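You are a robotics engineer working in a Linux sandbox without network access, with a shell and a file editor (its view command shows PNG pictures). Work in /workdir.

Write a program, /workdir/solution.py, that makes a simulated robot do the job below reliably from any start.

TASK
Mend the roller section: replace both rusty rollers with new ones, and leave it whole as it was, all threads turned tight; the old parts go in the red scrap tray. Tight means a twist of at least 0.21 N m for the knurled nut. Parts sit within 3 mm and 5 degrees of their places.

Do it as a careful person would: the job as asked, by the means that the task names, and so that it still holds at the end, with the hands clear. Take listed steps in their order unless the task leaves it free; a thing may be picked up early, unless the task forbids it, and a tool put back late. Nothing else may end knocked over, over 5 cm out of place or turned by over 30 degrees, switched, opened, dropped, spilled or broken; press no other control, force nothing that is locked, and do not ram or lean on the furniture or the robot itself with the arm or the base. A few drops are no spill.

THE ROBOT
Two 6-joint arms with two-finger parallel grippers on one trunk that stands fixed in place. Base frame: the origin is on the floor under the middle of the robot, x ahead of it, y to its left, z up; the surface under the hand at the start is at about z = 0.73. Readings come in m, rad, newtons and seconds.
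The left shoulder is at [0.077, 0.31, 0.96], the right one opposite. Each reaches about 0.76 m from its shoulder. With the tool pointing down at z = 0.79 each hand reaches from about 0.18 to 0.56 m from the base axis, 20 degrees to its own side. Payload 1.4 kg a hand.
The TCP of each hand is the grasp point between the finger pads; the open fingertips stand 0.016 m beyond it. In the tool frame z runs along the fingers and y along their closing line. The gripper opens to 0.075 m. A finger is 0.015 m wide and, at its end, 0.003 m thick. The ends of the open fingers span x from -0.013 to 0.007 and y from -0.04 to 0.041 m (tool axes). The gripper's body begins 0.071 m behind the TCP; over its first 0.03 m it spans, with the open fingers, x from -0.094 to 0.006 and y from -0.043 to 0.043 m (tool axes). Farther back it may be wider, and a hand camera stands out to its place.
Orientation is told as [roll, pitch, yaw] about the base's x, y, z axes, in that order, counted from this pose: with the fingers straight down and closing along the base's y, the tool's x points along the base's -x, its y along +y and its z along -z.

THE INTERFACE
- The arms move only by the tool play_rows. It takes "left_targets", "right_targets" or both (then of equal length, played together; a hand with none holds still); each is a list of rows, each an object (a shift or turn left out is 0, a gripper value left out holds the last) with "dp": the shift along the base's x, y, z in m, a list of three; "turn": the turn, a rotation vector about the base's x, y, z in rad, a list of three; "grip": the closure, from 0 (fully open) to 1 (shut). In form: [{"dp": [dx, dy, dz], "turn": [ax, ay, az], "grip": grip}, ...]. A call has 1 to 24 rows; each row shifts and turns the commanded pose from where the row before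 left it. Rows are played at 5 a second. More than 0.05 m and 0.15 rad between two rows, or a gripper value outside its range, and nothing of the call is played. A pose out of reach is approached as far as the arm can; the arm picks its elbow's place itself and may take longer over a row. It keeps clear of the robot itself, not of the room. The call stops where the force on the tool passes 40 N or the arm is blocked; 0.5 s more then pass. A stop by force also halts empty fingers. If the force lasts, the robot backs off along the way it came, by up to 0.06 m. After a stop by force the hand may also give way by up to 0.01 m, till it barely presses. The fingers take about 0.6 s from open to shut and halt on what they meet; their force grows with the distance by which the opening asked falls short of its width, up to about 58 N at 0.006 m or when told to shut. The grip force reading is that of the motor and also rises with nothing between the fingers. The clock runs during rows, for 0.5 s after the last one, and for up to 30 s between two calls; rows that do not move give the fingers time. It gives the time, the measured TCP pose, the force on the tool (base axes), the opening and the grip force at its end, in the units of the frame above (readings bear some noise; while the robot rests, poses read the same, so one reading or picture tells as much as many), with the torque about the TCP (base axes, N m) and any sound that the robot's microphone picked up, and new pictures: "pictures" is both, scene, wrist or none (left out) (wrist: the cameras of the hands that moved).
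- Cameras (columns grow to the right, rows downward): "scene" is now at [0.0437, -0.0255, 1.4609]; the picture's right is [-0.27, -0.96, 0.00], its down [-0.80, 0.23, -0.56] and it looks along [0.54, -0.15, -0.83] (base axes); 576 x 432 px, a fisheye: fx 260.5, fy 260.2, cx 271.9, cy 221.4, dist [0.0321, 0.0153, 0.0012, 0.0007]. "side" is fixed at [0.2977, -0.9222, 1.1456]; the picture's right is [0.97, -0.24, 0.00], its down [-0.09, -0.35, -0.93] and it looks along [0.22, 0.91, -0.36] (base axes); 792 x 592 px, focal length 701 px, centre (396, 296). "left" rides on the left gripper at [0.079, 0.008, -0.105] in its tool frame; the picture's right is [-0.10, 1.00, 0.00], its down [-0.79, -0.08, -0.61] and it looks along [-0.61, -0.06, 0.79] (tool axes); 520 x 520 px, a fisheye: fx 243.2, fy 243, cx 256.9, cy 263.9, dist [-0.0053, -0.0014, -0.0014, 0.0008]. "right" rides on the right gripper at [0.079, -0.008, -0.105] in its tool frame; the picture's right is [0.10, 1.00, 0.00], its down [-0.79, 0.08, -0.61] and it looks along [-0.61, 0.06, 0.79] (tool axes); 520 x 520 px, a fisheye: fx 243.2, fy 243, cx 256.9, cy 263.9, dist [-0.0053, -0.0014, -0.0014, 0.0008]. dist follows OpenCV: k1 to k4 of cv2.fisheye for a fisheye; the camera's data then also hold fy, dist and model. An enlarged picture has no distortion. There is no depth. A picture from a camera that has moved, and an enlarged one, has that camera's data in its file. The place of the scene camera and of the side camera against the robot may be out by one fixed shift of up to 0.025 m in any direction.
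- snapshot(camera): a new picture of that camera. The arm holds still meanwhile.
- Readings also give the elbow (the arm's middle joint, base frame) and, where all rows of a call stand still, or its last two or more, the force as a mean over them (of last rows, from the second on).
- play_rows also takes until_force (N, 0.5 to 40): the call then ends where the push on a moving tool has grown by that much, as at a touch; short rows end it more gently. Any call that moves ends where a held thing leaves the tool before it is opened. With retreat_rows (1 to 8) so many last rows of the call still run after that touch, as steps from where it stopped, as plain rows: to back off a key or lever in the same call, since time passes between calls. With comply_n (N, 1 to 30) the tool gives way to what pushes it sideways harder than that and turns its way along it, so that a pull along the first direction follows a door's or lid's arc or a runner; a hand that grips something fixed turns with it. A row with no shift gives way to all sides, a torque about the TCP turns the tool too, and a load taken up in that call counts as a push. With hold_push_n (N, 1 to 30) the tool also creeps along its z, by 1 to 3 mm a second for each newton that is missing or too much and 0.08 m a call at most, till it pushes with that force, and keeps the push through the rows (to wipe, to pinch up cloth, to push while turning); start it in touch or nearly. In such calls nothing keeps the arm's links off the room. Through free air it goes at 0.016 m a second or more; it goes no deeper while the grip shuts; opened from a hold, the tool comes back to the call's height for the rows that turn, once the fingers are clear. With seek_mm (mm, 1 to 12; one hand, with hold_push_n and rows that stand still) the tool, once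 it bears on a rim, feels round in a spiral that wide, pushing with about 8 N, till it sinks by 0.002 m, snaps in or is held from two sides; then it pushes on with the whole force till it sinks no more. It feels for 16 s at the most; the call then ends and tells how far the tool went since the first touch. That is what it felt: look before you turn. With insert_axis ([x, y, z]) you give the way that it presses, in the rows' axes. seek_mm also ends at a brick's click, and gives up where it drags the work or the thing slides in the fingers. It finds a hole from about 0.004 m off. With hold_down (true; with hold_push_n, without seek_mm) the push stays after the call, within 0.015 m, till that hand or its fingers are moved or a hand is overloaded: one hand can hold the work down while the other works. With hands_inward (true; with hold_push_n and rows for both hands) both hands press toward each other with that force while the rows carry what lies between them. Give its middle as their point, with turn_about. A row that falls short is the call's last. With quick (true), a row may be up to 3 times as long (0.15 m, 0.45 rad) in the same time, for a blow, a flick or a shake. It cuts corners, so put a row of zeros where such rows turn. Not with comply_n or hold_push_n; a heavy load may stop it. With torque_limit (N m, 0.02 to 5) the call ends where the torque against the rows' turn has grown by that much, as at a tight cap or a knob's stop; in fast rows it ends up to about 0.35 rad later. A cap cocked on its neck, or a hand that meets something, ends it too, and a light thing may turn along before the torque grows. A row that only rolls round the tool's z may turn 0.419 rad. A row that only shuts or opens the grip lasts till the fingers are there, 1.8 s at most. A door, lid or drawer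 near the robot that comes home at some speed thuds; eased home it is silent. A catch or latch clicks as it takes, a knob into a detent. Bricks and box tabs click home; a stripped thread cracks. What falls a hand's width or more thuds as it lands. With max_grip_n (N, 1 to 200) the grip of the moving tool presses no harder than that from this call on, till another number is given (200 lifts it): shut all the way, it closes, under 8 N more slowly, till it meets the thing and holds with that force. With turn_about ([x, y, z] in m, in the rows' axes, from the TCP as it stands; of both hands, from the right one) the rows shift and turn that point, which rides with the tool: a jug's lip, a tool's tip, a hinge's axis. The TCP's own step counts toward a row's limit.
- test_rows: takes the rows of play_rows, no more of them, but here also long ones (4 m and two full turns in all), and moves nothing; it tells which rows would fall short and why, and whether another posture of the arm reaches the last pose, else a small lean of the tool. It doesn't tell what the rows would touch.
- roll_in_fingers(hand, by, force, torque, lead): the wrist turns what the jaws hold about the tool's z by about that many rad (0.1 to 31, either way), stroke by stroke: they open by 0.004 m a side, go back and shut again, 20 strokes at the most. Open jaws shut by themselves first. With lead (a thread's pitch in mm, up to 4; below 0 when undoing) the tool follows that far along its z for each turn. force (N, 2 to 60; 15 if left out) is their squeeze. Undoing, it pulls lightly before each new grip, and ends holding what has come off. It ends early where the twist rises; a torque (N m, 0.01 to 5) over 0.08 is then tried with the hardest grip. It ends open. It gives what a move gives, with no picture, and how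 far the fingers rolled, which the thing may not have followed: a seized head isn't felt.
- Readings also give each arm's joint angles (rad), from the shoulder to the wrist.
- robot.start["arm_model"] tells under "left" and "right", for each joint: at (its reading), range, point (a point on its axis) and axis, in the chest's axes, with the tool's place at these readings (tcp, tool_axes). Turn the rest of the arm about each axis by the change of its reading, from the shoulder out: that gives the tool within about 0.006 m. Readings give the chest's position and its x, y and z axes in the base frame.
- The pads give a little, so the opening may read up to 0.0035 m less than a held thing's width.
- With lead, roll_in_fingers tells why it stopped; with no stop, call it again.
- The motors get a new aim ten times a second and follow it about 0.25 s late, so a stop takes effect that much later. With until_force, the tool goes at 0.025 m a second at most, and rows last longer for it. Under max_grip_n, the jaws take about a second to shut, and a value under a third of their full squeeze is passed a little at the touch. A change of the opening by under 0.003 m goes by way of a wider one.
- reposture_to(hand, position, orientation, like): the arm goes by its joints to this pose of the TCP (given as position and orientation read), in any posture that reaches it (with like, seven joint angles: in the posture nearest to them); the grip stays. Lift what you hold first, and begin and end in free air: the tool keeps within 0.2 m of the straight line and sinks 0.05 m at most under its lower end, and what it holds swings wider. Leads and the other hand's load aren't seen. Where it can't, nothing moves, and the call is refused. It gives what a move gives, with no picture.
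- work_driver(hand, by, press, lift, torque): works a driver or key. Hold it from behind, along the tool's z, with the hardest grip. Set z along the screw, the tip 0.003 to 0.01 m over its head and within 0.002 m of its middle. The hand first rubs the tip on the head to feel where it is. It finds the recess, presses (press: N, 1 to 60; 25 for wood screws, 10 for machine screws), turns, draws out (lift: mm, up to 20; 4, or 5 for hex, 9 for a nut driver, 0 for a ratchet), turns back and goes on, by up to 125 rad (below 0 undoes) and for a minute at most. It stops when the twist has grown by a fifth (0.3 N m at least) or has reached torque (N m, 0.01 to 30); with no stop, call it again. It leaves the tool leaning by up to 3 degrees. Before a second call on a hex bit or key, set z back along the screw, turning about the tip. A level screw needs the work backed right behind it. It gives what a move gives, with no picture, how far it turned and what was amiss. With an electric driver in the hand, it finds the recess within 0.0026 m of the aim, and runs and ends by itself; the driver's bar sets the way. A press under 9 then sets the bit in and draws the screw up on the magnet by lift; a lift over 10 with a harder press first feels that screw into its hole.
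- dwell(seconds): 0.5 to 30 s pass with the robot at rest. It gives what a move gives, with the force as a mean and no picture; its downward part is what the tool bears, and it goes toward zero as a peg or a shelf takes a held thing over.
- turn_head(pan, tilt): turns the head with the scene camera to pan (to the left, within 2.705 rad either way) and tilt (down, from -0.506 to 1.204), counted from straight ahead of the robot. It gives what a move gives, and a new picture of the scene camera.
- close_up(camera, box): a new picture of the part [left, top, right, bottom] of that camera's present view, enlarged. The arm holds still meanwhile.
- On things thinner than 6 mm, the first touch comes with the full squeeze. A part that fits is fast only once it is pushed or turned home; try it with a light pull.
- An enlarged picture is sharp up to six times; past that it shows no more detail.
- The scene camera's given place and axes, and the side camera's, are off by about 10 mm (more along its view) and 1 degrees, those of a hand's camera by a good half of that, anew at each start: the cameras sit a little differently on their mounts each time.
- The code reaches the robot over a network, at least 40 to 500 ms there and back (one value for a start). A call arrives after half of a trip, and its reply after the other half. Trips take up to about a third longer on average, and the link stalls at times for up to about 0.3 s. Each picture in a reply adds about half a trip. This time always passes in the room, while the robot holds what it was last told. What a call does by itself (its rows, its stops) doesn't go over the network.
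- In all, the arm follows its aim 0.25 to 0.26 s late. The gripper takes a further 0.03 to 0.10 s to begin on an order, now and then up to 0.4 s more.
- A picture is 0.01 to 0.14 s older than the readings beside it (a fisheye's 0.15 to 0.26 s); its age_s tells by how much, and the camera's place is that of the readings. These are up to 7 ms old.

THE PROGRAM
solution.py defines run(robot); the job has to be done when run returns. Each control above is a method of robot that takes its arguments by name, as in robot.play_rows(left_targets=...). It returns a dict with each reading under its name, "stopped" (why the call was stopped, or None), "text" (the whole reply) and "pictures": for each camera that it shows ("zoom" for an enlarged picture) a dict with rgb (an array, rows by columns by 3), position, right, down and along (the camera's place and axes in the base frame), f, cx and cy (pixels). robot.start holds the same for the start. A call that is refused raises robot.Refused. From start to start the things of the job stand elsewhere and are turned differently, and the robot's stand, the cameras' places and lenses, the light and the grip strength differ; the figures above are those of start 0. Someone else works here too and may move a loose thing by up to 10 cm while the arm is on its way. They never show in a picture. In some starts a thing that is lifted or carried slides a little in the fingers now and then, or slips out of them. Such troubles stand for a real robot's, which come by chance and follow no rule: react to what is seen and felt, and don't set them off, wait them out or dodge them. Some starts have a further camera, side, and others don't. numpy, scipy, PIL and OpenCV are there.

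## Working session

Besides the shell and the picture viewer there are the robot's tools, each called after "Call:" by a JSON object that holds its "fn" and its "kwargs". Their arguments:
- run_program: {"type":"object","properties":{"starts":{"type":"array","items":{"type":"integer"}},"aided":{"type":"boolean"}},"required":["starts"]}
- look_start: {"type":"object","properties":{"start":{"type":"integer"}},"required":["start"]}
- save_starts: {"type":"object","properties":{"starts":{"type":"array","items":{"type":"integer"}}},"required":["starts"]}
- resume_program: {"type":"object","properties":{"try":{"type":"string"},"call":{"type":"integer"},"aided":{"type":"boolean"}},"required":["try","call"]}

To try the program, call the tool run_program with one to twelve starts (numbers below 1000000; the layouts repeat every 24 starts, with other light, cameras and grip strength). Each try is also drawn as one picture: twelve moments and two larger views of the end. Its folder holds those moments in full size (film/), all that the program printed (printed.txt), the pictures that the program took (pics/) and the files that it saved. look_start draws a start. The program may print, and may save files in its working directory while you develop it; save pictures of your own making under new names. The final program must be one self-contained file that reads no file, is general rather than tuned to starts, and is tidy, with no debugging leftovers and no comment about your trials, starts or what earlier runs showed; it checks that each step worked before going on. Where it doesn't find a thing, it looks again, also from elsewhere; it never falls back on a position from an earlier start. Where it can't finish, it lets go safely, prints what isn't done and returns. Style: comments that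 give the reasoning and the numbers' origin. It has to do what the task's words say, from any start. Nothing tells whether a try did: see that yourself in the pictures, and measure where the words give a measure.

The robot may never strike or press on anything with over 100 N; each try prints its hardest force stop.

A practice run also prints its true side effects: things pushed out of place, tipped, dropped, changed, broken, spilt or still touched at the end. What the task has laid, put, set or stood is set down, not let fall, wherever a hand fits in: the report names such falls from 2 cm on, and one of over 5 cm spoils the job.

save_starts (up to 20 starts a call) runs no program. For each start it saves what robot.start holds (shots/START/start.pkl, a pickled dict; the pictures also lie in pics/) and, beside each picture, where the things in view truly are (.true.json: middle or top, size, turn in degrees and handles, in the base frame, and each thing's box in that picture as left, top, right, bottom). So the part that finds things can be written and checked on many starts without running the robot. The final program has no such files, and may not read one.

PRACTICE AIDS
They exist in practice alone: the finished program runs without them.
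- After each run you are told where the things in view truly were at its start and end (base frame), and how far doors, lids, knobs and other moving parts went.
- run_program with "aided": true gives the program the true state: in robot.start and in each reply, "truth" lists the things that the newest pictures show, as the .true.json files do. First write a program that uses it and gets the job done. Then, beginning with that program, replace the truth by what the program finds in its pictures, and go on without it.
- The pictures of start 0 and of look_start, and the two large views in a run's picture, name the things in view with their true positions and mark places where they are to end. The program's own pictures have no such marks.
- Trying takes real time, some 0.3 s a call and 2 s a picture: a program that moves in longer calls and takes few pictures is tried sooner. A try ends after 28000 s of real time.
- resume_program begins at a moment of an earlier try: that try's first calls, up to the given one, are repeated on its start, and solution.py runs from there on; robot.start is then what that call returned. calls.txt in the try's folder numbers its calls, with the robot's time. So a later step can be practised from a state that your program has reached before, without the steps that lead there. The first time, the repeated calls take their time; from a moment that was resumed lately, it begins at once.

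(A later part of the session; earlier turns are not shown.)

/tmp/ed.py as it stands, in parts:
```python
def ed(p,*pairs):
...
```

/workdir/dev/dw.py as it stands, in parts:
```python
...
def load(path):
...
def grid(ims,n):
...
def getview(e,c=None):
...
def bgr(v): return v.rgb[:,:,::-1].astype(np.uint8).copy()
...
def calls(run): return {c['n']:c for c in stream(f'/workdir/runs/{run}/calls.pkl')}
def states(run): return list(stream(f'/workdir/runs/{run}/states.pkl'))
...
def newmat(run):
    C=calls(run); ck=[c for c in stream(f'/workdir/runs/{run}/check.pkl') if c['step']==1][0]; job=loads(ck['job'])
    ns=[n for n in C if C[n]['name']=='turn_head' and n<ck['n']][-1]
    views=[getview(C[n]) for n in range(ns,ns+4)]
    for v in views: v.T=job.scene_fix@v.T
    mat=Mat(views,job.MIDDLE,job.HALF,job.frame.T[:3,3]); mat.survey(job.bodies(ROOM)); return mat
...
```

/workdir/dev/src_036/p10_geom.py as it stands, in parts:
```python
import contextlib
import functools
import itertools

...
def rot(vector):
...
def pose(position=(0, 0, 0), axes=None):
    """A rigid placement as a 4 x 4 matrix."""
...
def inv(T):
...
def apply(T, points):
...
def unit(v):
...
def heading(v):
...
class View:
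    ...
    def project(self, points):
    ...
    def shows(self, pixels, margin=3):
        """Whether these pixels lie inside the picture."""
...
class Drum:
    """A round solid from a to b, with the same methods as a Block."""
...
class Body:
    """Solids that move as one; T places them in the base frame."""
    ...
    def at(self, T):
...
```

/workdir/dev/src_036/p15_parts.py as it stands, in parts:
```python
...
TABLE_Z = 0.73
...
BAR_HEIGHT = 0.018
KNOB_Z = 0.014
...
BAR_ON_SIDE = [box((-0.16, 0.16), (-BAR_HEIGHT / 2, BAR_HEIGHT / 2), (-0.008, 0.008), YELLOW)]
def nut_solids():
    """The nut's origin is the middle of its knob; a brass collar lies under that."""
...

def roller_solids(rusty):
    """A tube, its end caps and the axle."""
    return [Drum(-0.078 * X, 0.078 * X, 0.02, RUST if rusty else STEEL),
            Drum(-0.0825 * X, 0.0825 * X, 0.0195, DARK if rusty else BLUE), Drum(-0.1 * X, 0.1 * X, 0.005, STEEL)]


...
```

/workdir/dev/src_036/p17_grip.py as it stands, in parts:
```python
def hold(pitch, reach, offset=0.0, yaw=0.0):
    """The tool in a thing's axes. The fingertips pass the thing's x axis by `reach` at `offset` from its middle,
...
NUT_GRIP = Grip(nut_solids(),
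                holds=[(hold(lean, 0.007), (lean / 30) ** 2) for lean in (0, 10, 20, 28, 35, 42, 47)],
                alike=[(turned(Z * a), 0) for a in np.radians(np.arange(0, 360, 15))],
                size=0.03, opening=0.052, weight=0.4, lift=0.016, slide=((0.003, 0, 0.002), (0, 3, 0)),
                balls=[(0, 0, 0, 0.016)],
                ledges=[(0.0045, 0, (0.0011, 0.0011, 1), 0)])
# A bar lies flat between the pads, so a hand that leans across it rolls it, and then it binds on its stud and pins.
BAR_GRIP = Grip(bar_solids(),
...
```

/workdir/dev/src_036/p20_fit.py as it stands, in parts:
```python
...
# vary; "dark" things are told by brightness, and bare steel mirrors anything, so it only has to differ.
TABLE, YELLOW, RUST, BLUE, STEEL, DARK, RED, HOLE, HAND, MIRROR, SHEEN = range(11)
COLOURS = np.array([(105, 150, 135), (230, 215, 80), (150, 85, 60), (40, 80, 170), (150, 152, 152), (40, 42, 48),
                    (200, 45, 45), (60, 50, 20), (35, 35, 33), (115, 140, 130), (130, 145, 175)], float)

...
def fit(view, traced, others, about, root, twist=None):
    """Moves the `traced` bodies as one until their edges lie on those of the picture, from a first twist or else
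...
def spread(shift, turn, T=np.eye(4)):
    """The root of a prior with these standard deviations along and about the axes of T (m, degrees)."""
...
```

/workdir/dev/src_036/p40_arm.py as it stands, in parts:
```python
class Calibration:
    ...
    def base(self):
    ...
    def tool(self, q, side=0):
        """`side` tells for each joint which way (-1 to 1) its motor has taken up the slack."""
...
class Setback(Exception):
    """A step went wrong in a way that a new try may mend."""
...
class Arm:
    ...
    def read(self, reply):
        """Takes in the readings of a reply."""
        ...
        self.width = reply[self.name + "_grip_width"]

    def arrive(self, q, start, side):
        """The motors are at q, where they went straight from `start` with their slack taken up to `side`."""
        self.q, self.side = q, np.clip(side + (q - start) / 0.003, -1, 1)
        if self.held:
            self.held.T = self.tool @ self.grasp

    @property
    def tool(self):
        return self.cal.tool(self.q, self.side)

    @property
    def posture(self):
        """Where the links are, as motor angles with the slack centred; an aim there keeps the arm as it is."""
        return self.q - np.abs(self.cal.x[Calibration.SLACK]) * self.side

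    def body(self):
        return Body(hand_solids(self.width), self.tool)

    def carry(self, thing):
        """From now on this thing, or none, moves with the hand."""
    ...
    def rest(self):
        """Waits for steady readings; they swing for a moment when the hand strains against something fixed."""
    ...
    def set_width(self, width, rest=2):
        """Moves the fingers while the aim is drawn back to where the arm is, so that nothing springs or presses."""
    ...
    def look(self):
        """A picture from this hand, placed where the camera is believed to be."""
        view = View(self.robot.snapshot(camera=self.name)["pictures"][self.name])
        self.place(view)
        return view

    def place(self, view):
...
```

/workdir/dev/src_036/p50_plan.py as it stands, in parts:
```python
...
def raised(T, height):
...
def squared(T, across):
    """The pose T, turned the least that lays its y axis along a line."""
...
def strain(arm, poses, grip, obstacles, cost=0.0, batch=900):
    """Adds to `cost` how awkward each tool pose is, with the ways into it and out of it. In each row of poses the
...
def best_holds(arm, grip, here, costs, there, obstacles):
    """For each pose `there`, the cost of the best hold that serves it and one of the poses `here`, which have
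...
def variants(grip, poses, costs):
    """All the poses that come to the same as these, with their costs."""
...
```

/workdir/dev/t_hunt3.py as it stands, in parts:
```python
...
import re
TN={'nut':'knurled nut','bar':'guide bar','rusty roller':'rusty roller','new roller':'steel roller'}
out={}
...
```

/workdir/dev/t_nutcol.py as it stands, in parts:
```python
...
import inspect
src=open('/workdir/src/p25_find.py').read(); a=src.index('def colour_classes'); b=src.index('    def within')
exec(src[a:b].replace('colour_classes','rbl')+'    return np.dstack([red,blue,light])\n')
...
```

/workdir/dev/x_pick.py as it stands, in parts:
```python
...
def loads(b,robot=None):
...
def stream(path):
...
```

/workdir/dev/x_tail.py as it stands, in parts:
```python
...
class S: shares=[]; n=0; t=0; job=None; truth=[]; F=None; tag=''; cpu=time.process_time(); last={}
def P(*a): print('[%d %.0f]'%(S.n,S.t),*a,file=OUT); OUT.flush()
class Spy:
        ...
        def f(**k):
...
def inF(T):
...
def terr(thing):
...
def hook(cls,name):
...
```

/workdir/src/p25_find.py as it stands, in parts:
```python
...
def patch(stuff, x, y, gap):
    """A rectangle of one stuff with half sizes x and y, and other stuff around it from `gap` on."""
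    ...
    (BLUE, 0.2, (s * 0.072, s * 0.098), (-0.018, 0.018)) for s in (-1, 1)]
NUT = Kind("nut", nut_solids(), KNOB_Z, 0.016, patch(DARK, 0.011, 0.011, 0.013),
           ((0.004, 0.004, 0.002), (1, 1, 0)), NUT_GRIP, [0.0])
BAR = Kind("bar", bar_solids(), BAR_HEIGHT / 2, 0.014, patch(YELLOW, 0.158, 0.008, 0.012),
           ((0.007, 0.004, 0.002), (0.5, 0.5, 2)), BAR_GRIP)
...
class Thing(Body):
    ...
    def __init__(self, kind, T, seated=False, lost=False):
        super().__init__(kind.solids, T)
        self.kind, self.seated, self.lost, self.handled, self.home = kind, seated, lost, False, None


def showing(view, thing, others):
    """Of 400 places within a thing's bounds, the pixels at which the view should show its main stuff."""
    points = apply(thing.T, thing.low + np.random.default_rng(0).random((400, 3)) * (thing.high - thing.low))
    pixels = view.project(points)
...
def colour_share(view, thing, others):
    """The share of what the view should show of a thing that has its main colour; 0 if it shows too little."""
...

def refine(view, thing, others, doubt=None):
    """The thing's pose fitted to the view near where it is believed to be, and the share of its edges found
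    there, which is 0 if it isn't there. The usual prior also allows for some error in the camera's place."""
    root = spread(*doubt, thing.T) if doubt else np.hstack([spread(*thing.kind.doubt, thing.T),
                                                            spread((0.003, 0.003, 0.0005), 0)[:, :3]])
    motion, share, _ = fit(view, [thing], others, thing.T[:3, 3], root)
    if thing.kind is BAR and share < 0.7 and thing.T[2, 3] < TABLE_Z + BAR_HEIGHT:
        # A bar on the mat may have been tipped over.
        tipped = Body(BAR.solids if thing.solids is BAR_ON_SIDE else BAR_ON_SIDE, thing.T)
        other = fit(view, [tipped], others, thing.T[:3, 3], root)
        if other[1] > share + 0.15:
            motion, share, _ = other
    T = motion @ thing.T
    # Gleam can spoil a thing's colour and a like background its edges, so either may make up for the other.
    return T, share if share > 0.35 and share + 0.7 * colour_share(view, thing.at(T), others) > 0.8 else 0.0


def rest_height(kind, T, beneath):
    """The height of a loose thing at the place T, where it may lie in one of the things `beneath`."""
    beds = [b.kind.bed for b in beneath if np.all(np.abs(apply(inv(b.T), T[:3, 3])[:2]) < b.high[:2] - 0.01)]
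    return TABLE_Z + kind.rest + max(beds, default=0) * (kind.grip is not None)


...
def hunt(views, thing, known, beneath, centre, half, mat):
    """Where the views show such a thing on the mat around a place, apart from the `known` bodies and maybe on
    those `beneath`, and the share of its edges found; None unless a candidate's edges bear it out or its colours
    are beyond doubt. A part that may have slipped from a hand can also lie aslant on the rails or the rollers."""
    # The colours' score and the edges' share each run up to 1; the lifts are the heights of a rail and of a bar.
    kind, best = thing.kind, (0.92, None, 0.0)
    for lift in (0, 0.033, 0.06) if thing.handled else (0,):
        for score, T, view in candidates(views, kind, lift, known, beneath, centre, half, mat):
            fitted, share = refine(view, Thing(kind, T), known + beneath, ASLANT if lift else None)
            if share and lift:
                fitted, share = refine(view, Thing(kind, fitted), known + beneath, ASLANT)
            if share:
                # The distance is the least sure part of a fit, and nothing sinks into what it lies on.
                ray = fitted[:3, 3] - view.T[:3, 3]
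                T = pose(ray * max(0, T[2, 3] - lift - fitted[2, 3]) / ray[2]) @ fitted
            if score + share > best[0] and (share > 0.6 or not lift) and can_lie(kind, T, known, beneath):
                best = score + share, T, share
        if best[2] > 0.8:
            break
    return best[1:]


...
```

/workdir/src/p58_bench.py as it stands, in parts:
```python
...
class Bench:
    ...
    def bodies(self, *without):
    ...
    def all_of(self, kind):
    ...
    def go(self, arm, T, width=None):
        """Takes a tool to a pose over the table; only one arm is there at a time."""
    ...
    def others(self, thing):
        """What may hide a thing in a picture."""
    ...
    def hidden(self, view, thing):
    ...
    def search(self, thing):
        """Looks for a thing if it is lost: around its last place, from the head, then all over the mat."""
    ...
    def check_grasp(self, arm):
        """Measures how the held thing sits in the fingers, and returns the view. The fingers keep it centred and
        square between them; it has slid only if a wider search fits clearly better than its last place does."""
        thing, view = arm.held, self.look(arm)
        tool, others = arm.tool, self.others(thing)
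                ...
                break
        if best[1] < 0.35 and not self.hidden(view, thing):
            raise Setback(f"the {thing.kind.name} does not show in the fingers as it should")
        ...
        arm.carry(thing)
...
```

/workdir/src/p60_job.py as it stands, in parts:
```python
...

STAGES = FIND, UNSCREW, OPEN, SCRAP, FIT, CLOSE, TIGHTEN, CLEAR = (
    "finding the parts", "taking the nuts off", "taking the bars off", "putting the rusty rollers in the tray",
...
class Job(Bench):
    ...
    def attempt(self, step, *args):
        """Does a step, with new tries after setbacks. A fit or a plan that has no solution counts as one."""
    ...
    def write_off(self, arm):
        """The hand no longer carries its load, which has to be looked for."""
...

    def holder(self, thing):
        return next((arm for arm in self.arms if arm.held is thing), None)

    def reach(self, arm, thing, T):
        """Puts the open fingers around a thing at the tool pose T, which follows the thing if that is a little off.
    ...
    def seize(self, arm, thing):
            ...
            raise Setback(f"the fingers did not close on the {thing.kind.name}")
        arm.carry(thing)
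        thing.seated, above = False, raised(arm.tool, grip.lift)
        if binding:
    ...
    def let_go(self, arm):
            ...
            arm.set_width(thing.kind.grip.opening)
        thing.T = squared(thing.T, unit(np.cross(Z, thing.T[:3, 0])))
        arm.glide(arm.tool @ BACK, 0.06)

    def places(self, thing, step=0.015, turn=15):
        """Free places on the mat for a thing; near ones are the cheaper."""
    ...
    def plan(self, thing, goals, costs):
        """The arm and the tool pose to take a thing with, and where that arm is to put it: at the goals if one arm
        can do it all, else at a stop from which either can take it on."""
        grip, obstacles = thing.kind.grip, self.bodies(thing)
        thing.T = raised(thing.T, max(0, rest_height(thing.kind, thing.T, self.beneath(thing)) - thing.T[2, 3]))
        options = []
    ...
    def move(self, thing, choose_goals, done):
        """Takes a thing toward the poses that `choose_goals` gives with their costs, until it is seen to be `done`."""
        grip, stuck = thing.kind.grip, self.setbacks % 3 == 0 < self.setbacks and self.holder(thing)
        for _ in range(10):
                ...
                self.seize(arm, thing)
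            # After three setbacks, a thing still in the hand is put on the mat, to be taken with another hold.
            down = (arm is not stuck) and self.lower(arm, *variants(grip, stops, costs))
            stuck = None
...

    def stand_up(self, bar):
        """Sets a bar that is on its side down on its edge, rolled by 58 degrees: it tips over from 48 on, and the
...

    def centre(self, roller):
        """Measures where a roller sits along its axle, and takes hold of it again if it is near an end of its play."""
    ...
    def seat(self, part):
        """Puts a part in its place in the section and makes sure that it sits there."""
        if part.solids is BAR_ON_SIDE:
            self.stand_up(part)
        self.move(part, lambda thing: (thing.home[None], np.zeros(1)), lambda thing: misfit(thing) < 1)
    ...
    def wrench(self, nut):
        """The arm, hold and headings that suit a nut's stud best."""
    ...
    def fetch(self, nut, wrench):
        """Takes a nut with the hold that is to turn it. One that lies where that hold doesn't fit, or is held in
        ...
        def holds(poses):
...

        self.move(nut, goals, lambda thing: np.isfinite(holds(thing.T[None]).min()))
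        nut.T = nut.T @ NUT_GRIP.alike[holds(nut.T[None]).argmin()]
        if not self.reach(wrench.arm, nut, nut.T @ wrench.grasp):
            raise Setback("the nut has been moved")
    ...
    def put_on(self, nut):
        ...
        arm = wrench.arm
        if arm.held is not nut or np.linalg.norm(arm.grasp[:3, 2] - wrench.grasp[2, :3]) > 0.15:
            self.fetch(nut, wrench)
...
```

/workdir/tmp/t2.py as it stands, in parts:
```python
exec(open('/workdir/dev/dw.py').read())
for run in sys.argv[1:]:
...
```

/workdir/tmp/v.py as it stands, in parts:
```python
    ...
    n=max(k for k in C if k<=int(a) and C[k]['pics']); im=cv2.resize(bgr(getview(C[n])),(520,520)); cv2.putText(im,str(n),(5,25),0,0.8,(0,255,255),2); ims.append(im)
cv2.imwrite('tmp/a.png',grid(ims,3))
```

```bash
cd /workdir && cat > tmp/t3.py <<'E'
exec(open('/workdir/dev/dw.py').read())
ims=[]; out=[]
for run in sorted(glob.glob('runs/03[0-6]*/states.pkl')):
    run=run.split('/')[1]
    C=calls(run); ns=[n for n,c in C.items() if c['name']=='snapshot' and any(x['name']=='knurled nut' and x.get('tilt',0)>35 for x in c['r'].get('truth',[]))]
    if not ns: continue
    F=[c for c in stream(f'/workdir/runs/{run}/check.pkl')][-1]['F']; ST={s['n']+1:s for s in states(run) if s['what']=='look'}; L=[]
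    for n in ns:
        job=loads(ST[n]['job']); arm=[a for a in job.arms if a.name==ST[n]['arm']][0]; v=getview(C[n]); arm.place(v)
        for x in C[n]['r']['truth']:
            if x['name']=='knurled nut' and x.get('tilt',0)>35:
                p=apply(job.frame.T@inv(F),x['centre']); d=np.linalg.norm(p-v.T[:3,3])
                if d<0.33 and v.shows(v.project(p),30): L.append((d,n,x['tilt'],p,v))
    print(run,len(ns),[(n,t,round(d,2)) for d,n,t,p,v in L])
    out+=[(run,n,t,p,d) for d,n,t,p,v in L]
    for d,n,t,p,v in sorted(L,key=lambda a:a[0])[:10]:
        c=v.project(p).astype(int); im=cv2.resize(cv2.getRectSubPix(bgr(v),(70,70),(float(c[0]),float(c[1]))),(200,200),interpolation=cv2.INTER_CUBIC)
        cv2.putText(im,'%s %d t%d'%(run[-3:],n,t),(2,14),0,0.5,(255,255,255)); ims.append(im)
pickle.dump(out,open('tmp/tipped.pkl','wb'))
cv2.imwrite('tmp/a.png',grid(ims,7))
E
python3 tmp/t3.py | sed 's/np.float64//g' | cut -c1-400
```

```text
036_start325 43 [(165, 90, (0.33)), (223, 90, (0.18)), (236, 90, (0.29)), (238, 90, (0.29)), (244, 90, (0.28)), (254, 90, (0.22)), (256, 90, (0.25)), (258, 90, (0.25)), (265, 90, (0.24)), (267, 90, (0.24)), (277, 90, (0.26)), (279, 90, (0.26)), (285, 90, (0.24)), (290, 90, (0.23)), (293, 90, (0.23)), (298, 90, (0.27)), (300, 90, (0.29)), (308, 90, (0.19)), (310, 90, (0.18)), (314, 90, (0.25)), (31
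036_start327 8 [(455, 49, (0.19)), (457, 49, (0.19)), (463, 49, (0.15)), (471, 49, (0.14)), (478, 49, (0.14)), (485, 49, (0.14)), (492, 52, (0.15)), (540, 50, (0.15))]
036_start330 65 [(258, 90, (0.28)), (258, 49, (0.3)), (262, 90, (0.17)), (262, 49, (0.2)), (272, 90, (0.25)), (272, 49, (0.27)), (274, 49, (0.23)), (276, 49, (0.16)), (281, 49, (0.15)), (283, 49, (0.21)), (290, 49, (0.22)), (305, 90, (0.26)), (305, 49, (0.3)), (319, 90, (0.27)), (319, 49, (0.31)), (321, 90, (0.27)), (321, 49, (0.32)), (430, 90, (0.22)), (430, 49, (0.17)), (434, 90, (0.25)), (434, 
```

View /workdir/tmp/a.png

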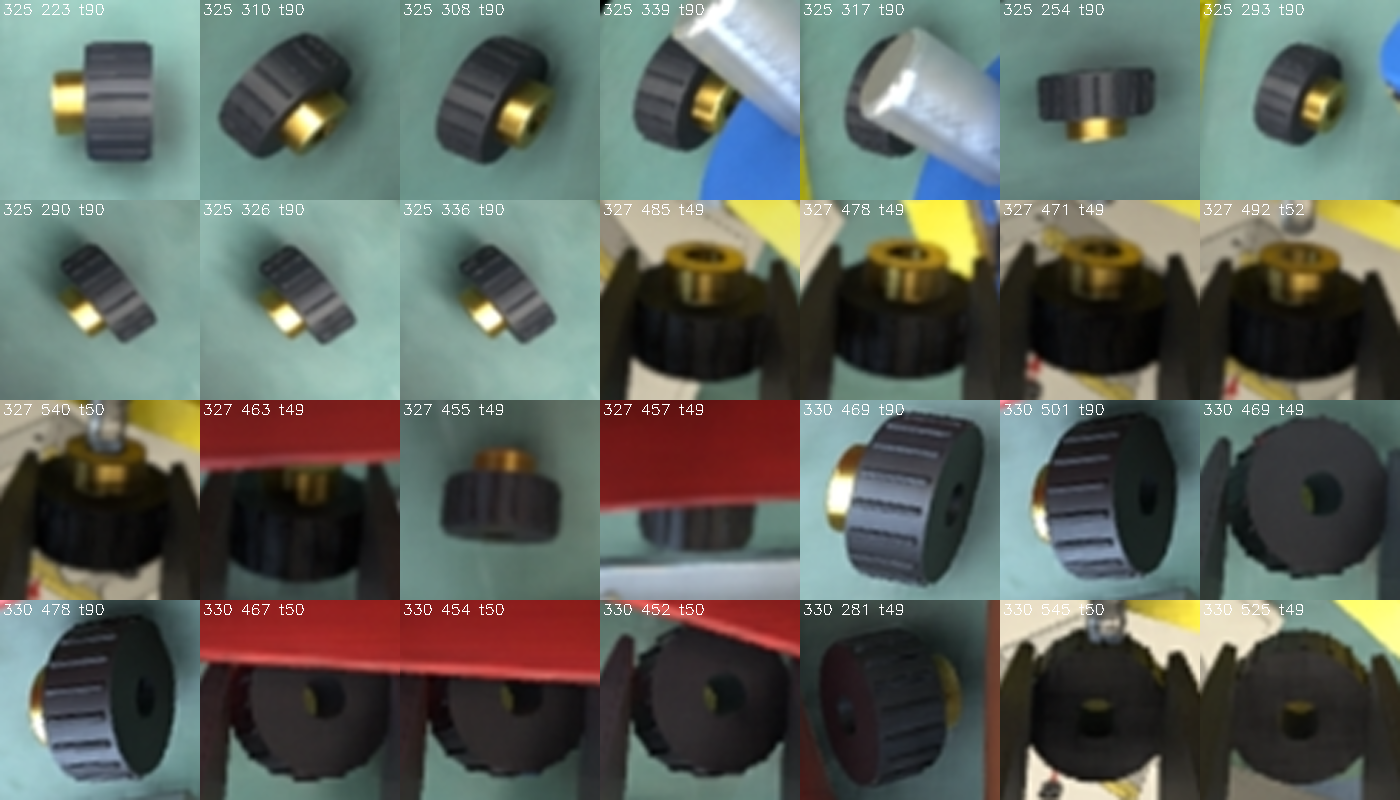

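```bash
cd /workdir && sed -n '/^class Drum/,/^class Body/p' src/p10_geom.py | head -50 && python3 - <<'E'
exec(open('/workdir/dev/ed.py').read())
ed('src/p20_fit.py','MIRROR, SHEEN = range(11)','MIRROR, SHEEN, BORE = range(12)','(130, 145, 175)], float)','(130, 145, 175), (12, 12, 10)], float)')
ed('src/p15_parts.py','''def roller_solids(''','''# Which way up a loose nut lies shows by the bore in its top and by its collar.
LOOSE_NUT = nut_solids()[:2] + [Drum(-KNOB_Z * Z, -0.007 * Z, 0.0078, YELLOW), Drum(0.007 * Z, 0.0072 * Z, 0.004, BORE)]


def tilted(tilt, yaw=0.0):
    """The pose of a nut that is tilted toward a heading and rests on its knob or collar, against an upright one's."""
    height = max(0.015 * np.sin(tilt) + 0.007 * abs(np.cos(tilt)), 0.0078 * np.sin(tilt) + KNOB_Z * np.cos(tilt))
    return pose((height - KNOB_Z) * Z, rot(Z * yaw) @ rot(Y * tilt))


def tilt_of(T):
    return np.arccos(np.clip(T[2, 2], -1, 1))


# A nut comes to rest upright, on its head, leaning on its collar, or on its rim.
NUT_RESTS = [tilted(0), tilted(np.pi)] + [tilted(*np.radians([tilt, yaw])) for tilt in (49, 90) for yaw in range(0, 360, 45)]


def roller_solids(''')
E
cat > tmp/t4.py <<'E'
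exec(open('/workdir/dev/dw.py').read())
out=[]
for run in sys.argv[2:]:
    C=calls(run); F=[c for c in stream(f'/workdir/runs/{run}/check.pkl')][-1]['F']; k=0
    if F is None: continue
    for s in states(run):
        if s['what']!='located': continue
        n=s['n']; job=loads(s['job']); arm=[a for a in job.arms if a.name==s['arm']][0]; job.out=[arm]
        if not C[n]['pics']: continue
        v=getview(C[n]); arm.place(v)
        for x in C[n]['r'].get('truth',[]):
            if x['name']!='knurled nut' or x['centre'][2]>0.75: continue
            p=apply(job.frame.T@inv(F),x['centre']); d=np.linalg.norm(p-v.T[:3,3]); tilt=x.get('tilt',0)
            if d>0.3 or not v.shows(v.project(p),30): continue
            if tilt<20 and d>0.21:
                k+=1
                if k%3: continue
            nut=min(job.all_of(NUT),key=lambda t:np.linalg.norm(t.T[:3,3]-p)); o=job.others(nut); base=pose((p[0],p[1],TABLE_Z+KNOB_Z))
            if len(showing(v,nut.at(base),o))<60: continue
            R=[]; t=time.time()
            for H in NUT_RESTS:
                T=base@H; m,sh,_=fit(v,[Body(LOOSE_NUT,T)],o,T[:3,3],spread((0.005,0.005,0.002),(1,1,15*np.sin(tilt_of(T)))))
                R.append((np.degrees(tilt_of(T)),np.degrees(heading((m@T)[:3,2])),sh,colour_share(v,Body(LOOSE_NUT,m@T),o)))
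            out.append((run,n,tilt,d,np.array(R),time.time()-t))
pickle.dump(out,open(sys.argv[1],'wb'))
E
(python3 tmp/t4.py tmp/nut_1.pkl 036_start325 036_start327 036_start323 036_start322 032_start240 & python3 tmp/t4.py tmp/nut_2.pkl 036_start330 036_start324 036_start326 032_start249 032_start252 032_start256; wait)
cat > tmp/t5.py <<'E'
import pickle,glob,numpy as np
D=sum([pickle.load(open(f,'rb')) for f in glob.glob('tmp/nut_*.pkl')],[])
print(len(D),np.mean([d[5] for d in D]))
for tt in (0,49,90,180):
  for lo,hi in ((0,0.21),(0.21,0.31)):
    L=[d for d in D if abs(d[2]-tt)<15 and lo<d[3]<=hi]
    if not L: continue
    for w in (0,0.5):
        M=np.array([[ (R[:,2]+w*R[:,3])[np.abs(R[:,0]-t)<3].max() for t in (0,49,90,180)] for R in [d[4] for d in L]]); i=(0,49,90,180).index(tt)
        print(tt,lo,len(L),'w',w,'own',np.percentile(M[:,i],[5,50]).round(2),'lead over 0/49/90/180 (min,10%,50%)',*[np.percentile(M[:,i]-M[:,j],[0,10,50]).round(2) for j in range(4) if j!=i])
E
python3 tmp/t5.py
```

```text
class Drum:
    """A round solid from a to b, with the same methods as a Block."""

    def __init__(self, a, b, radius, stuff, traced=True):
        self.a, self.b, self.radius = np.asarray(a, float), np.asarray(b, float), radius
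        self.stuff, self.traced = stuff, traced
        self.length = np.linalg.norm(self.b - self.a)
        self.axis = (self.b - self.a) / self.length
        self.corners = np.array([end + side * radius * np.sqrt(1 - self.axis ** 2)
                                 for end in (self.a, self.b) for side in (-1, 1)])

    def distance(self, points):
        along = (points - self.a) @ self.axis
        across = np.linalg.norm(points - self.a - along[:, None] * self.axis, axis=1) - self.radius
        beyond = np.abs(along - self.length / 2) - self.length / 2
        return np.where((across > 0) & (beyond > 0), np.hypot(across, beyond), np.maximum(across, beyond))

    def hit(self, eye, rays):
        e = eye - self.a
        e_along, r_along = e @ self.axis, rays @ self.axis
        e_across, r_across = e - e_along * self.axis, rays - r_along[:, None] * self.axis
        a = np.maximum((r_across ** 2).sum(1), 1e-12)
        b = r_across @ e_across
        square = b * b - a * (e_across @ e_across - self.radius ** 2)
        root = np.sqrt(np.maximum(square, 0))
        r_along = np.where(np.abs(r_along) < 1e-12, 1e-12, r_along)
        t0, t1 = -e_along / r_along, (self.length - e_along) / r_along
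        enter = np.maximum((-b - root) / a, np.minimum(t0, t1))
        leave = np.minimum((-b + root) / a, np.maximum(t0, t1))
        return np.where((square > 0) & (enter < leave) & (enter > 0), enter, np.inf)

    def outline(self, eye, pitch):
        e = eye - self.a
        across = e - (e @ self.axis) * self.axis
        e1 = unit(across + 1e-9)
        e2 = np.cross(self.axis, e1)
        pieces = []
        for end in (self.a, self.b):
            count = int(np.clip(2 * np.pi * self.radius / np.linalg.norm(eye - end) / pitch, 12, 160))
            angle = (np.arange(count)[:, None] + 0.5) * 2 * np.pi / count
            pieces.append((end + self.radius * (np.cos(angle) * e1 + np.sin(angle) * e2),
                           np.cos(angle) * e2 - np.sin(angle) * e1))
        cos = self.radius / max(np.linalg.norm(across), 1e-9)
        if cos < 1 and self.length > 0.001:
            for side in (-1, 1):
                out = self.radius * (cos * e1 + side * np.sqrt(1 - cos * cos) * e2)
                pieces.append(stretch(self.a + out, self.b + out, eye, pitch))
        return pieces


117 1.1662555983942797
0 0 59 w 0 own [0.76 0.84] lead over 0/49/90/180 (min,10%,50%) [0.13 0.24 0.32] [0.07 0.29 0.38] [0.35 0.43 0.53]
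0 0 59 w 0.5 own [0.95 1.23] lead over 0/49/90/180 (min,10%,50%) [0.07 0.24 0.32] [-0.04  0.26  0.38] [0.42 0.49 0.59]
0 0.21 17 w 0 own [0.81 0.88] lead over 0/49/90/180 (min,10%,50%) [0.25 0.29 0.34] [0.27 0.31 0.36] [0.45 0.47 0.53]
0 0.21 17 w 0.5 own [1.12 1.22] lead over 0/49/90/180 (min,10%,50%) [0.16 0.27 0.33] [0.27 0.29 0.36] [0.59 0.6  0.66]
49 0 14 w 0 own [0.51 0.66] lead over 0/49/90/180 (min,10%,50%) [0.04 0.09 0.28] [-0.26 -0.11  0.15] [0.09 0.24 0.36]
49 0 14 w 0.5 own [0.75 1.04] lead over 0/49/90/180 (min,10%,50%) [0.07 0.13 0.33] [-0.25 -0.04  0.16] [0.14 0.19 0.38]
49 0.21 2 w 0 own [0.49 0.59] lead over 0/49/90/180 (min,10%,50%) [-0.22 -0.16  0.05] [-0.01  0.02  0.14] [-0.18 -0.14  0.02]
49 0.21 2 w 0.5 own [0.87 0.88] lead over 0/49/90/180 (min,10%,50%) [0.04 0.07 0.19] [0.06 0.08 0.17] [0.08 0.09 0.14]
90 0 10 w 0 own [0.79 0.82] lead over 0/49/90/180 (min,10%,50%) [0.28 0.3  0.42] [0.16 0.18 0.23] [0.19 0.3  0.37]
90 0 10 w 0.5 own [0.96 1.12] lead over 0/49/90/180 (min,10%,50%) [0.3  0.43 0.5 ] [0.19 0.25 0.31] [0.19 0.37 0.5 ]
90 0.21 13 w 0 own [0.68 0.87] lead over 0/49/90/180 (min,10%,50%) [0.16 0.29 0.36] [-0.02  0.16  0.23] [0.09 0.37 0.46]
90 0.21 13 w 0.5 own [1.03 1.18] lead over 0/49/90/180 (min,10%,50%) [0.41 0.44 0.52] [-0.05  0.25  0.33] [0.26 0.53 0.64]
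```

```bash
cd /workdir && python3 - <<'E'
exec(open('/workdir/dev/ed.py').read())
ed('src/p15_parts.py',
('NUT_RESTS = ','\n\ndef roller_solids('),'''NUT_RESTS = [tilted(0), tilted(np.pi)] + [tilted(*np.radians([tilt, yaw]))
                                          for tilt in (49, 90) for yaw in range(0, 360, 36)]
''')
ed('src/p17_grip.py',
'''# A bar lies flat between the pads''','''# A nut that has tipped over is taken across its knob too, from whichever side is up.
TIPPED_NUT_GRIP = copy.copy(NUT_GRIP)
TIPPED_NUT_GRIP.holds = np.array([hold(lean, 0.004 - abs(lean) / 60000) for lean in range(-135, 160, 12)])
TIPPED_NUT_GRIP.costs = np.zeros(len(TIPPED_NUT_GRIP.holds))
# A bar lies flat between the pads''')
ed('src/p10_geom.py','import contextlib\n','import contextlib\nimport copy\n')
ed('src/p25_find.py',
'''seated, lost, False, None
''','''seated, lost, False, None

    @property
    def tipped(self):
        return self.solids is BAR_ON_SIDE or (self.kind is NUT and tilt_of(self.T) > 0.5)
''',
('def refine(','    # Gleam can spoil'),
'''def fit_loose_nut(view, nut, others):
    """The pose and share of edges for the best of the ways in which a nut can rest. Tipped ones show up to 0.7 of
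    an upright one's edges."""
    upright = pose(nut.T[:3, 3] - tilted(tilt_of(nut.T))[:3, 3], rot(Z * (heading(nut.T[:3, 1]) - np.pi / 2)))
    best = upright, 0.0
    for T in upright @ NUT_RESTS:
        root = spread((0.005, 0.005, 0.002), (1, 1, 12 * np.sin(tilt_of(T))))
        motion, share, _ = fit(view, [Body(LOOSE_NUT, T)], others, T[:3, 3], root)
        if share > best[1] + 0.05 * (tilt_of(best[0]) < 0.5):
            best = motion @ T, share
        if share > 0.75:
            break
    return best


def fit_near(view, thing, others, doubt):
    """The pose and share of edges for a thing near its place. The usual prior also allows for the camera's error."""
    root = spread(*doubt, thing.T) if doubt else np.hstack([spread(*thing.kind.doubt, thing.T),
                                                            spread((0.003, 0.003, 0.0005), 0)[:, :3]])
    motion, share, _ = fit(view, [thing], others, thing.T[:3, 3], root)
    if thing.kind is BAR and share < 0.7 and thing.T[2, 3] < TABLE_Z + BAR_HEIGHT:
        # A bar on the mat may have been tipped over.
        tipped = Body(BAR.solids if thing.tipped else BAR_ON_SIDE, thing.T)
        other = fit(view, [tipped], others, thing.T[:3, 3], root)
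        if other[1] > share + 0.15:
            motion, share, _ = other
    return motion @ thing.T, share


def refine(view, thing, others, doubt=None):
    """The thing's pose fitted to the view near where it is believed to be, and the share of its edges found
    there, which is 0 if it isn't there."""
    loose_nut = thing.kind is NUT and not doubt
    T, share = fit_loose_nut(view, thing, others) if loose_nut else fit_near(view, thing, others, doubt)
''',
'''    return TABLE_Z + kind.rest + max(beds, default=0) * (kind.grip is not None)''',
'''    own = kind.rest + tilted(tilt_of(T))[2, 3] * (kind is NUT)
    return TABLE_Z + own + max(beds, default=0) * (kind.grip is not None)''',
'max(0, T[2, 3] - lift - fitted[2, 3])','max(0, rest_height(kind, fitted, beneath) - fitted[2, 3])',
'''patch(DARK, 0.011, 0.011, 0.013),
           ((0.004, 0.004, 0.002), (1, 1, 0)), NUT_GRIP, [0.0])''','''patch(DARK, 0.011, 0.011, 0.013), None, NUT_GRIP, [0.0])''')
ed('src/p58_bench.py',
('        if best[1] < 0.35 and not self.hidden','        arm.carry(thing)\n        return view'),
'''        # After three tries the grip's width has to do as proof, or the thing could never be set down.
        if best[1] >= 0.35:
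            thing.T = best[0] @ thing.T
        elif self.setbacks < 3 and not self.hidden(view, thing):
            raise Setback(f"the {thing.kind.name} does not show in the fingers as it should")
''')
ed('src/p60_job.py',
('    def stand_up(self, bar):','    def centre(self, roller):'),
'''    def stand_up(self, part):
        """Turns a bar or nut that has tipped over back up, at a place from which it can be taken on."""
        turns, turn_costs = (np.array(column) for column in zip(*RIGHTING[part.kind]))

        def goals(thing):
            poses, costs = self.places(thing, 0.04, 30)
            costs += np.min([best_holds(arm, thing.kind.grip, thing.home[None], [0], poses, self.bodies(thing))[0]
                             for arm in self.arms], 0)
            kept = np.argsort(costs)[:min(80, 480 // len(turns))]
            futile = (thing.kind is NUT) & (np.arccos(turns[:, 2, 2]) > tilt_of(thing.T) - 0.5)
            return (poses[kept, None] @ turns).reshape(-1, 4, 4), (costs[kept, None] + turn_costs + 30 * futile).ravel()

        self.move(part, goals, lambda thing: not thing.tipped)

''',
'''STAGES = FIND''','''# How a tipped part is set down to right it, against its upright pose, and at what cost. A bar falls on over its edge
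# from 48 degrees, and the gripper meets the table at 65. The hand's lean spans about 75 degrees, so a nut is turned
# from one way of resting to the next, in up to three goes.
RIGHTING = {BAR: [(pose(0.011 * Z, rot(X * np.radians(roll))), 0) for roll in (-58, 58)],
            NUT: [(tilted(*np.radians([tilt, yaw])), cost) for yaw in range(0, 360, 30)
                  for tilt, cost in ((0, 0), (15, 1), (45, 3), (57, 4), (105, 4), (112, 7))]}
STAGES = FIND''',
'''        if part.solids is BAR_ON_SIDE:
            self.stand_up(part)''','''        if part.tipped:
            self.stand_up(part)''',
'''        thing.T = squared(thing.T, unit(np.cross(Z, thing.T[:3, 0])))
''','''        if thing.kind is not NUT:
            thing.T = squared(thing.T, unit(np.cross(Z, thing.T[:3, 0])))
''',
'''        grip, obstacles = thing.kind.grip, self.bodies(thing)
''','''        grip = TIPPED_NUT_GRIP if thing.kind is NUT and thing.tipped else thing.kind.grip
        obstacles = self.bodies(thing)
''',
'''self.setbacks % 3 == 0 < self.setbacks and self.holder(thing)''','''self.stuck and self.holder(thing)''',
'''    def holder(self, thing):''','''    @property
    def stuck(self):
        """After every third setback, a thing still in the hand is put on the mat, to be taken with another hold."""
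        return self.setbacks % 3 == 0 < self.setbacks

    def holder(self, thing):''',
'''            # After three setbacks, a thing still in the hand is put on the mat, to be taken with another hold.
''','',
'''        self.move(nut, goals, lambda thing: np.isfinite(holds(thing.T[None]).min()))
        nut.T = nut.T @ NUT_GRIP.alike[holds(nut.T[None]).argmin()]
        if not self.reach(''','''        if nut.tipped:
            self.stand_up(nut)
        self.move(nut, goals, lambda thing: thing.tipped or np.isfinite(holds(thing.T[None]).min()))
        nut.T = nut.T @ NUT_GRIP.alike[holds(nut.T[None]).argmin()]
        if nut.tipped or not self.reach(''',
'''        if arm.held is not nut or np.linalg''','''        if arm.held is not nut or self.stuck or np.linalg''')
E
cat > tmp/t6.py <<'E'
exec(open('/workdir/dev/dw.py').read())
class Got(Exception): pass
for run in sys.argv[1:]:
    ck=[c for c in stream(f'/workdir/runs/{run}/check.pkl')]
    job=loads([c for c in ck if c['step']==17][0]['job']); job.mat=loads(open(f'/workdir/runs/{run}/mat.pkl','rb').read())
    for nut in job.all_of(NUT)[:1]:
        base=pose((*nut.T[:2,3],TABLE_Z+KNOB_Z)); o=[]
        for tilt,yaw in [(180,0)]+[(t,y) for t in (49,90) for y in (0,100,180,250)]:
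            nut.T=base@tilted(*np.radians([tilt,yaw])); t=time.time()
            def mv(thing,ch,done):
                g,c=ch(thing)
                job.rake=lambda *a:None
                try: arm,T,st,cs=job.plan(thing,g,c)
                except Setback: nut.lost=False; return o.append('%d/%d NONE'%(tilt,yaw))
                G,C=variants(NUT_GRIP,st,cs); gr=inv(T)@nut.T; k=strain(arm,raised(G,0.003)@inv(gr),NUT_GRIP,job.bodies(nut),C)
                o.append('%d/%d %s%s sl%.0f>%.0f c%.0f %.0fs'%(tilt,yaw,arm.name[0],'' if st is g else 'VIA',np.degrees(np.arccos(-T[2,2])),np.degrees(tilt_of(G[k.argmin()])),k.min(),time.time()-t))
            job.move=mv; job.stand_up(nut)
        print(run,base[:2,3],'; '.join(o))
E
(python3 tmp/t6.py 036_start322 036_start324 & python3 tmp/t6.py 036_start327 036_start326; wait)
```

```text
036_start322 [0.35 0.64] 180/0 l sl27>105 c7 5s; 49/0 l sl4>0 c3 10s; 49/100 l sl12>0 c3 9s; 49/180 l sl22>0 c2 8s; 49/250 l sl22>0 c2 11s; 90/0 l sl3>45 c6 10s; 90/100 l sl17>45 c6 9s; 90/180 l sl39>15 c4 10s; 90/250 l sl27>45 c5 11s
036_start324 [0.26 0.21] 180/0 l sl27>105 c7 11s; 49/0 l sl22>0 c3 11s; 49/100 l sl10>0 c3 25s; 49/180 r sl14>15 c3 30s; 49/250 r sl34>15 c3 21s; 90/0 l sl17>45 c6 12s; 90/100 l sl39>15 c4 33s; 90/180 l sl17>57 c7 15s; 90/250 l sl15>45 c6 23s
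036_start327 [ 0.24 -0.25] 180/0 r sl27>105 c7 8s; 49/0 NONE; 49/100 r sl14>0 c3 28s; 49/180 NONE; 49/250 r sl2>15 c3 25s; 90/0 NONE; 90/100 r sl17>45 c6 40s; 90/180 NONE; 90/250 r sl21>45 c6 40s
036_start326 [ 0.36 -0.29] 180/0 NONE; 49/0 r sl4>15 c4 16s; 49/100 r sl10>0 c4 12s; 49/180 r sl10>0 c4 10s; 49/250 r sl22>15 c3 11s; 90/0 r sl9>45 c7 10s; 90/100 r sl15>57 c7 12s; 90/180 r sl15>57 c7 13s; 90/250 r sl27>15 c6 14s
/workdir/src/p60_job.py:407: RuntimeWarning: invalid value encountered in arccos
  futile = (thing.kind is NUT) & (np.arccos(turns[:, 2, 2]) > tilt_of(thing.T) - 0.5)
/workdir/src/p60_job.py:407: RuntimeWarning: invalid value encountered in arccos
  futile = (thing.kind is NUT) & (np.arccos(turns[:, 2, 2]) > tilt_of(thing.T) - 0.5)
```

```bash
cd /workdir && python3 - <<'E'
exec(open('/workdir/dev/ed.py').read())
ed('src/p15_parts.py','np.clip(T[2, 2], -1, 1)','np.clip(T[..., 2, 2], -1, 1)')
ed('src/p17_grip.py','range(-135, 160, 12)','range(-171, 180, 12)')
ed('src/p60_job.py','np.arccos(turns[:, 2, 2]) >','tilt_of(turns) >','(105, 4), (112, 7))','(105, 4), (112, 7), (180, 7))')
E
cat > dev/e16.py <<'E'


class Cap(Exception): pass
@hook(Arm,'play')
def _(f,s,*a):
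    if S.n>CFG.get('cap',260) or time.time()-T0>CFG.get('secs',780): raise Cap()
    return f(s,*a)
CFG=json.load(open('/workdir/dev/cfg.json')); T0=time.time()
@hook(Job,'stand_up')
def _(f,s,t):
    P(' STANDUP believed tilt %.0f'%np.degrees(tilt_of(t.T)),terr(t)); return f(s,t)
@hook(Job,'let_go')
def _(f,s,arm):
    P(' LETGO tilt %.0f'%np.degrees(tilt_of(arm.held.T)),'slant %.0f'%np.degrees(np.arccos(-arm.tool[2,2]))); return f(s,arm)
@hook(Bench,'locate')
def _(f,s,v,t):
    f(s,v,t); P('    believed tilt %.0f'%np.degrees(tilt_of(t.T)))
def extra(job):
    rng=np.random.default_rng(int(abs(job.frame.T[0,3])*1e7)); nut=job.all_of(NUT)[0]; n=7
    P('STEP 7 nut'); job.attempt(job.take_off,nut); job.reserved={}
    def get():
        job.search(nut); job.fetch(nut,job.wrench(nut))
    try:
      for i in range(9):
        n+=1; P('STEP',n,'get'); job.attempt(get); P('RESULT got',terr(nut),'setbacks',job.setbacks)
        arm=job.holder(nut); ps,cs=job.places(nut,0.04)
        G=np.array([raised(p,0.05)@tilted(np.radians(t),y)@a for p in ps[:25] for t in (45,60,70) for y in np.arange(0,6.2,0.52) for a in NUT_GRIP.alike])
        c=strain(arm,G@inv(arm.grasp),NUT_GRIP,job.bodies(nut),-6*tilt_of(G)+rng.random(len(G))*2+np.repeat(cs[:25],len(G)//25))
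        job.go(arm,G[c.argmin()]@inv(arm.grasp)); P('DROP',inF(nut.T),np.degrees(tilt_of(nut.T))); arm.set_width(0.06); job.write_off(arm)
    except Cap: pass
E
dev/mk.sh '{"until":7,"cap":330,"secs":700}' dev/e16.py
```

```text
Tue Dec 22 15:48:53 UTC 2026
```

Call:
{"fn": "run_program", "kwargs": {"starts": [322,26], "aided": true}}

```text
start 322: the program ran to its end; ended at 450 s after 133 calls; force stops 0; side effects: rr knob0 is still touched; picture: runs/038_start322/film.png
truly, at the start (base frame, m): steel roller middle [0.455, 0.591, 0.75], turned -139.0 degrees; steel roller middle [0.424, 0.417, 0.774], turned -45.0 degrees; steel roller middle [0.266, 0.354, 0.75], turned -127.0 degrees; steel roller middle [0.523, 0.318, 0.774], turned -45.0 degrees; guide bar middle [0.383, 0.327, 0.789], turned -45.0 degrees; guide bar middle [0.515, 0.458, 0.789], turned -45.0 degrees; knurled nut middle [0.383, 0.327, 0.808], turned -45.0 degrees; knurled nut middle [0.515, 0.458, 0.808], turned -45.0 degrees; rusty roller middle [0.375, 0.467, 0.774], turned -45.0 degrees; rusty roller middle [0.474, 0.368, 0.774], turned -45.0 degrees; red scrap tray top [0.665, 0.134, 0.733], turned -45.0 degrees; roller cradle middle [0.202, 0.598, 0.74], turned -45.0 degrees
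truly, at the end (base frame, m): steel roller middle [0.455, 0.591, 0.75], turned -139.0 degrees; steel roller middle [0.424, 0.417, 0.774], turned -45.0 degrees; steel roller middle [0.266, 0.354, 0.75], turned -127.0 degrees; steel roller middle [0.523, 0.318, 0.774], turned -45.0 degrees; guide bar middle [0.383, 0.327, 0.789], turned -45.0 degrees; guide bar middle [0.515, 0.458, 0.789], turned -45.0 degrees; knurled nut middle [0.363, 0.592, 0.76], turned 59.0 degrees; knurled nut middle [0.515, 0.458, 0.808], turned -45.0 degrees; rusty roller middle [0.375, 0.467, 0.774], turned -45.0 degrees; rusty roller middle [0.474, 0.368, 0.774], turned -45.0 degrees; red scrap tray top [0.665, 0.134, 0.733], turned -45.0 degrees; roller cradle middle [0.201, 0.598, 0.74], turned -45.0 degrees; leaflet middle [0.685, 0.598, 0.863], turned -39.0 degrees

start 26: the program crashed; ended at 435 s after 148 calls; force stops 0; side effects: rr knob0 is still touched; picture: runs/038_start26/film.png
truly, at the start (base frame, m): steel roller middle [0.401, 0.44, 0.75], turned -54.0 degrees; steel roller middle [0.445, -0.005, 0.774], turned -90.0 degrees; steel roller middle [0.57, 0.211, 0.75], turned 142.0 degrees; steel roller middle [0.445, -0.145, 0.774], turned -90.0 degrees; guide bar middle [0.352, -0.04, 0.789], turned -90.0 degrees; guide bar middle [0.538, -0.04, 0.789], turned -90.0 degrees; knurled nut middle [0.352, -0.04, 0.808], turned -90.0 degrees; knurled nut middle [0.538, -0.04, 0.808], turned -90.0 degrees; rusty roller middle [0.445, 0.065, 0.774], turned -90.0 degrees; rusty roller middle [0.445, -0.075, 0.774], turned -90.0 degrees; red scrap tray top [0.415, -0.375, 0.733], turned -90.0 degrees; roller cradle middle [0.415, 0.28, 0.74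], turned -90.0 degrees; scrap tray middle [0.415, -0.375, 0.752], turned -90.0 degrees
truly, at the end (base frame, m): steel roller middle [0.401, 0.44, 0.75], turned -54.0 degrees; steel roller middle [0.445, -0.005, 0.774], turned -90.0 degrees; steel roller middle [0.57, 0.211, 0.75], turned 142.0 degrees; steel roller middle [0.445, -0.145, 0.774], turned -90.0 degrees; guide bar middle [0.352, -0.04, 0.789], turned -90.0 degrees; guide bar middle [0.538, -0.04, 0.789], turned -90.0 degrees; knurled nut middle [0.252, 0.045, 0.857], turned 52.0 degrees; knurled nut middle [0.538, -0.04, 0.808], turned -90.0 degrees; rusty roller middle [0.445, 0.065, 0.774], turned -90.0 degrees; rusty roller middle [0.445, -0.075, 0.774], turned -90.0 degrees; red scrap tray top [0.415, -0.375, 0.733], turned -90.0 degrees; roller cradle middle [0.415, 0.28, 0.74], turned -90.0 degrees; divider middle [0.435, -0.805, 0.786], turned -90.0 degrees
truly, parts that move: brown mailer right inner wall turns from 90 (shut) to 0 (open) degrees: 0 at the start, 0 to 0 on the way, 0 at the end
GIVEUP taking the nuts off the nut can't be set down as it is held
Traceback (most recent call last):
  File "solution.py", line 2628, in run
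    if 'extra' in _G: extra(job)
                      ~~~~~^^^^^
  File "solution.py", line 2692, in extra
    n+=1; P('STEP',n,'get'); job.attempt(get); P('RESULT got',terr(nut),'setbacks',job.setbacks)
                             ~~~~~~~~~~~^^^^^
  File "solution.py", line 2025, in attempt
    raise GiveUp(reason)
<run_path>.GiveUp: the nut can't be set down as it is held

During handling of the above exception, another exception occurred:

Traceback (most recent call last):
  File "solution.py", line 2630, in run
    except GiveUp as e: P('GIVEUP',task,e); print('GIVEUP',task,e); job.abandon()
                                                                    ~~~~~~~~~~~^^
  File "solution.py", line 2435, in abandon
    self.attempt(*step)
    ~~~~~~~~~~~~^^^^^^^
  File "solution.py", line 2021, in attempt
    self.recover()
    ~~~~~~~~~~~~^^
  File "solution.py", line 2048, in recover
    arm.set_width(0.0)
    ~~~~~~~~~~~~~^^^^^
  File "solution.py", line 1249, in set_width
    self.follow([self.posture], rest, width, free=False)
    ~~~~~~~~~~~^^^^^^^^^^^^^^^^^^^^^^^^^^^^^^^^^^^^^^^^^
  File "solution.py", line 1216, in follow
    self.play(aims, width, quick)
    ~~~~~~~~~^^^^^^^^^^^^^^^^^^^^
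  File "solution.py", line 2540, in <lambda>
    f=getattr(cls,name); h=lambda *a,**k:g(f,*a,**k); h.__name__=name; setattr(cls,name,h)
                                         ~^^^^^^^^^^
  File "solution.py", line 2673, in _
    if S.n>CFG.get('cap',260) or time.time()-T0>CFG.get('secs',780): raise Cap()
                                                                     ^^^^^^^^^^^
<run_path>.Cap
```

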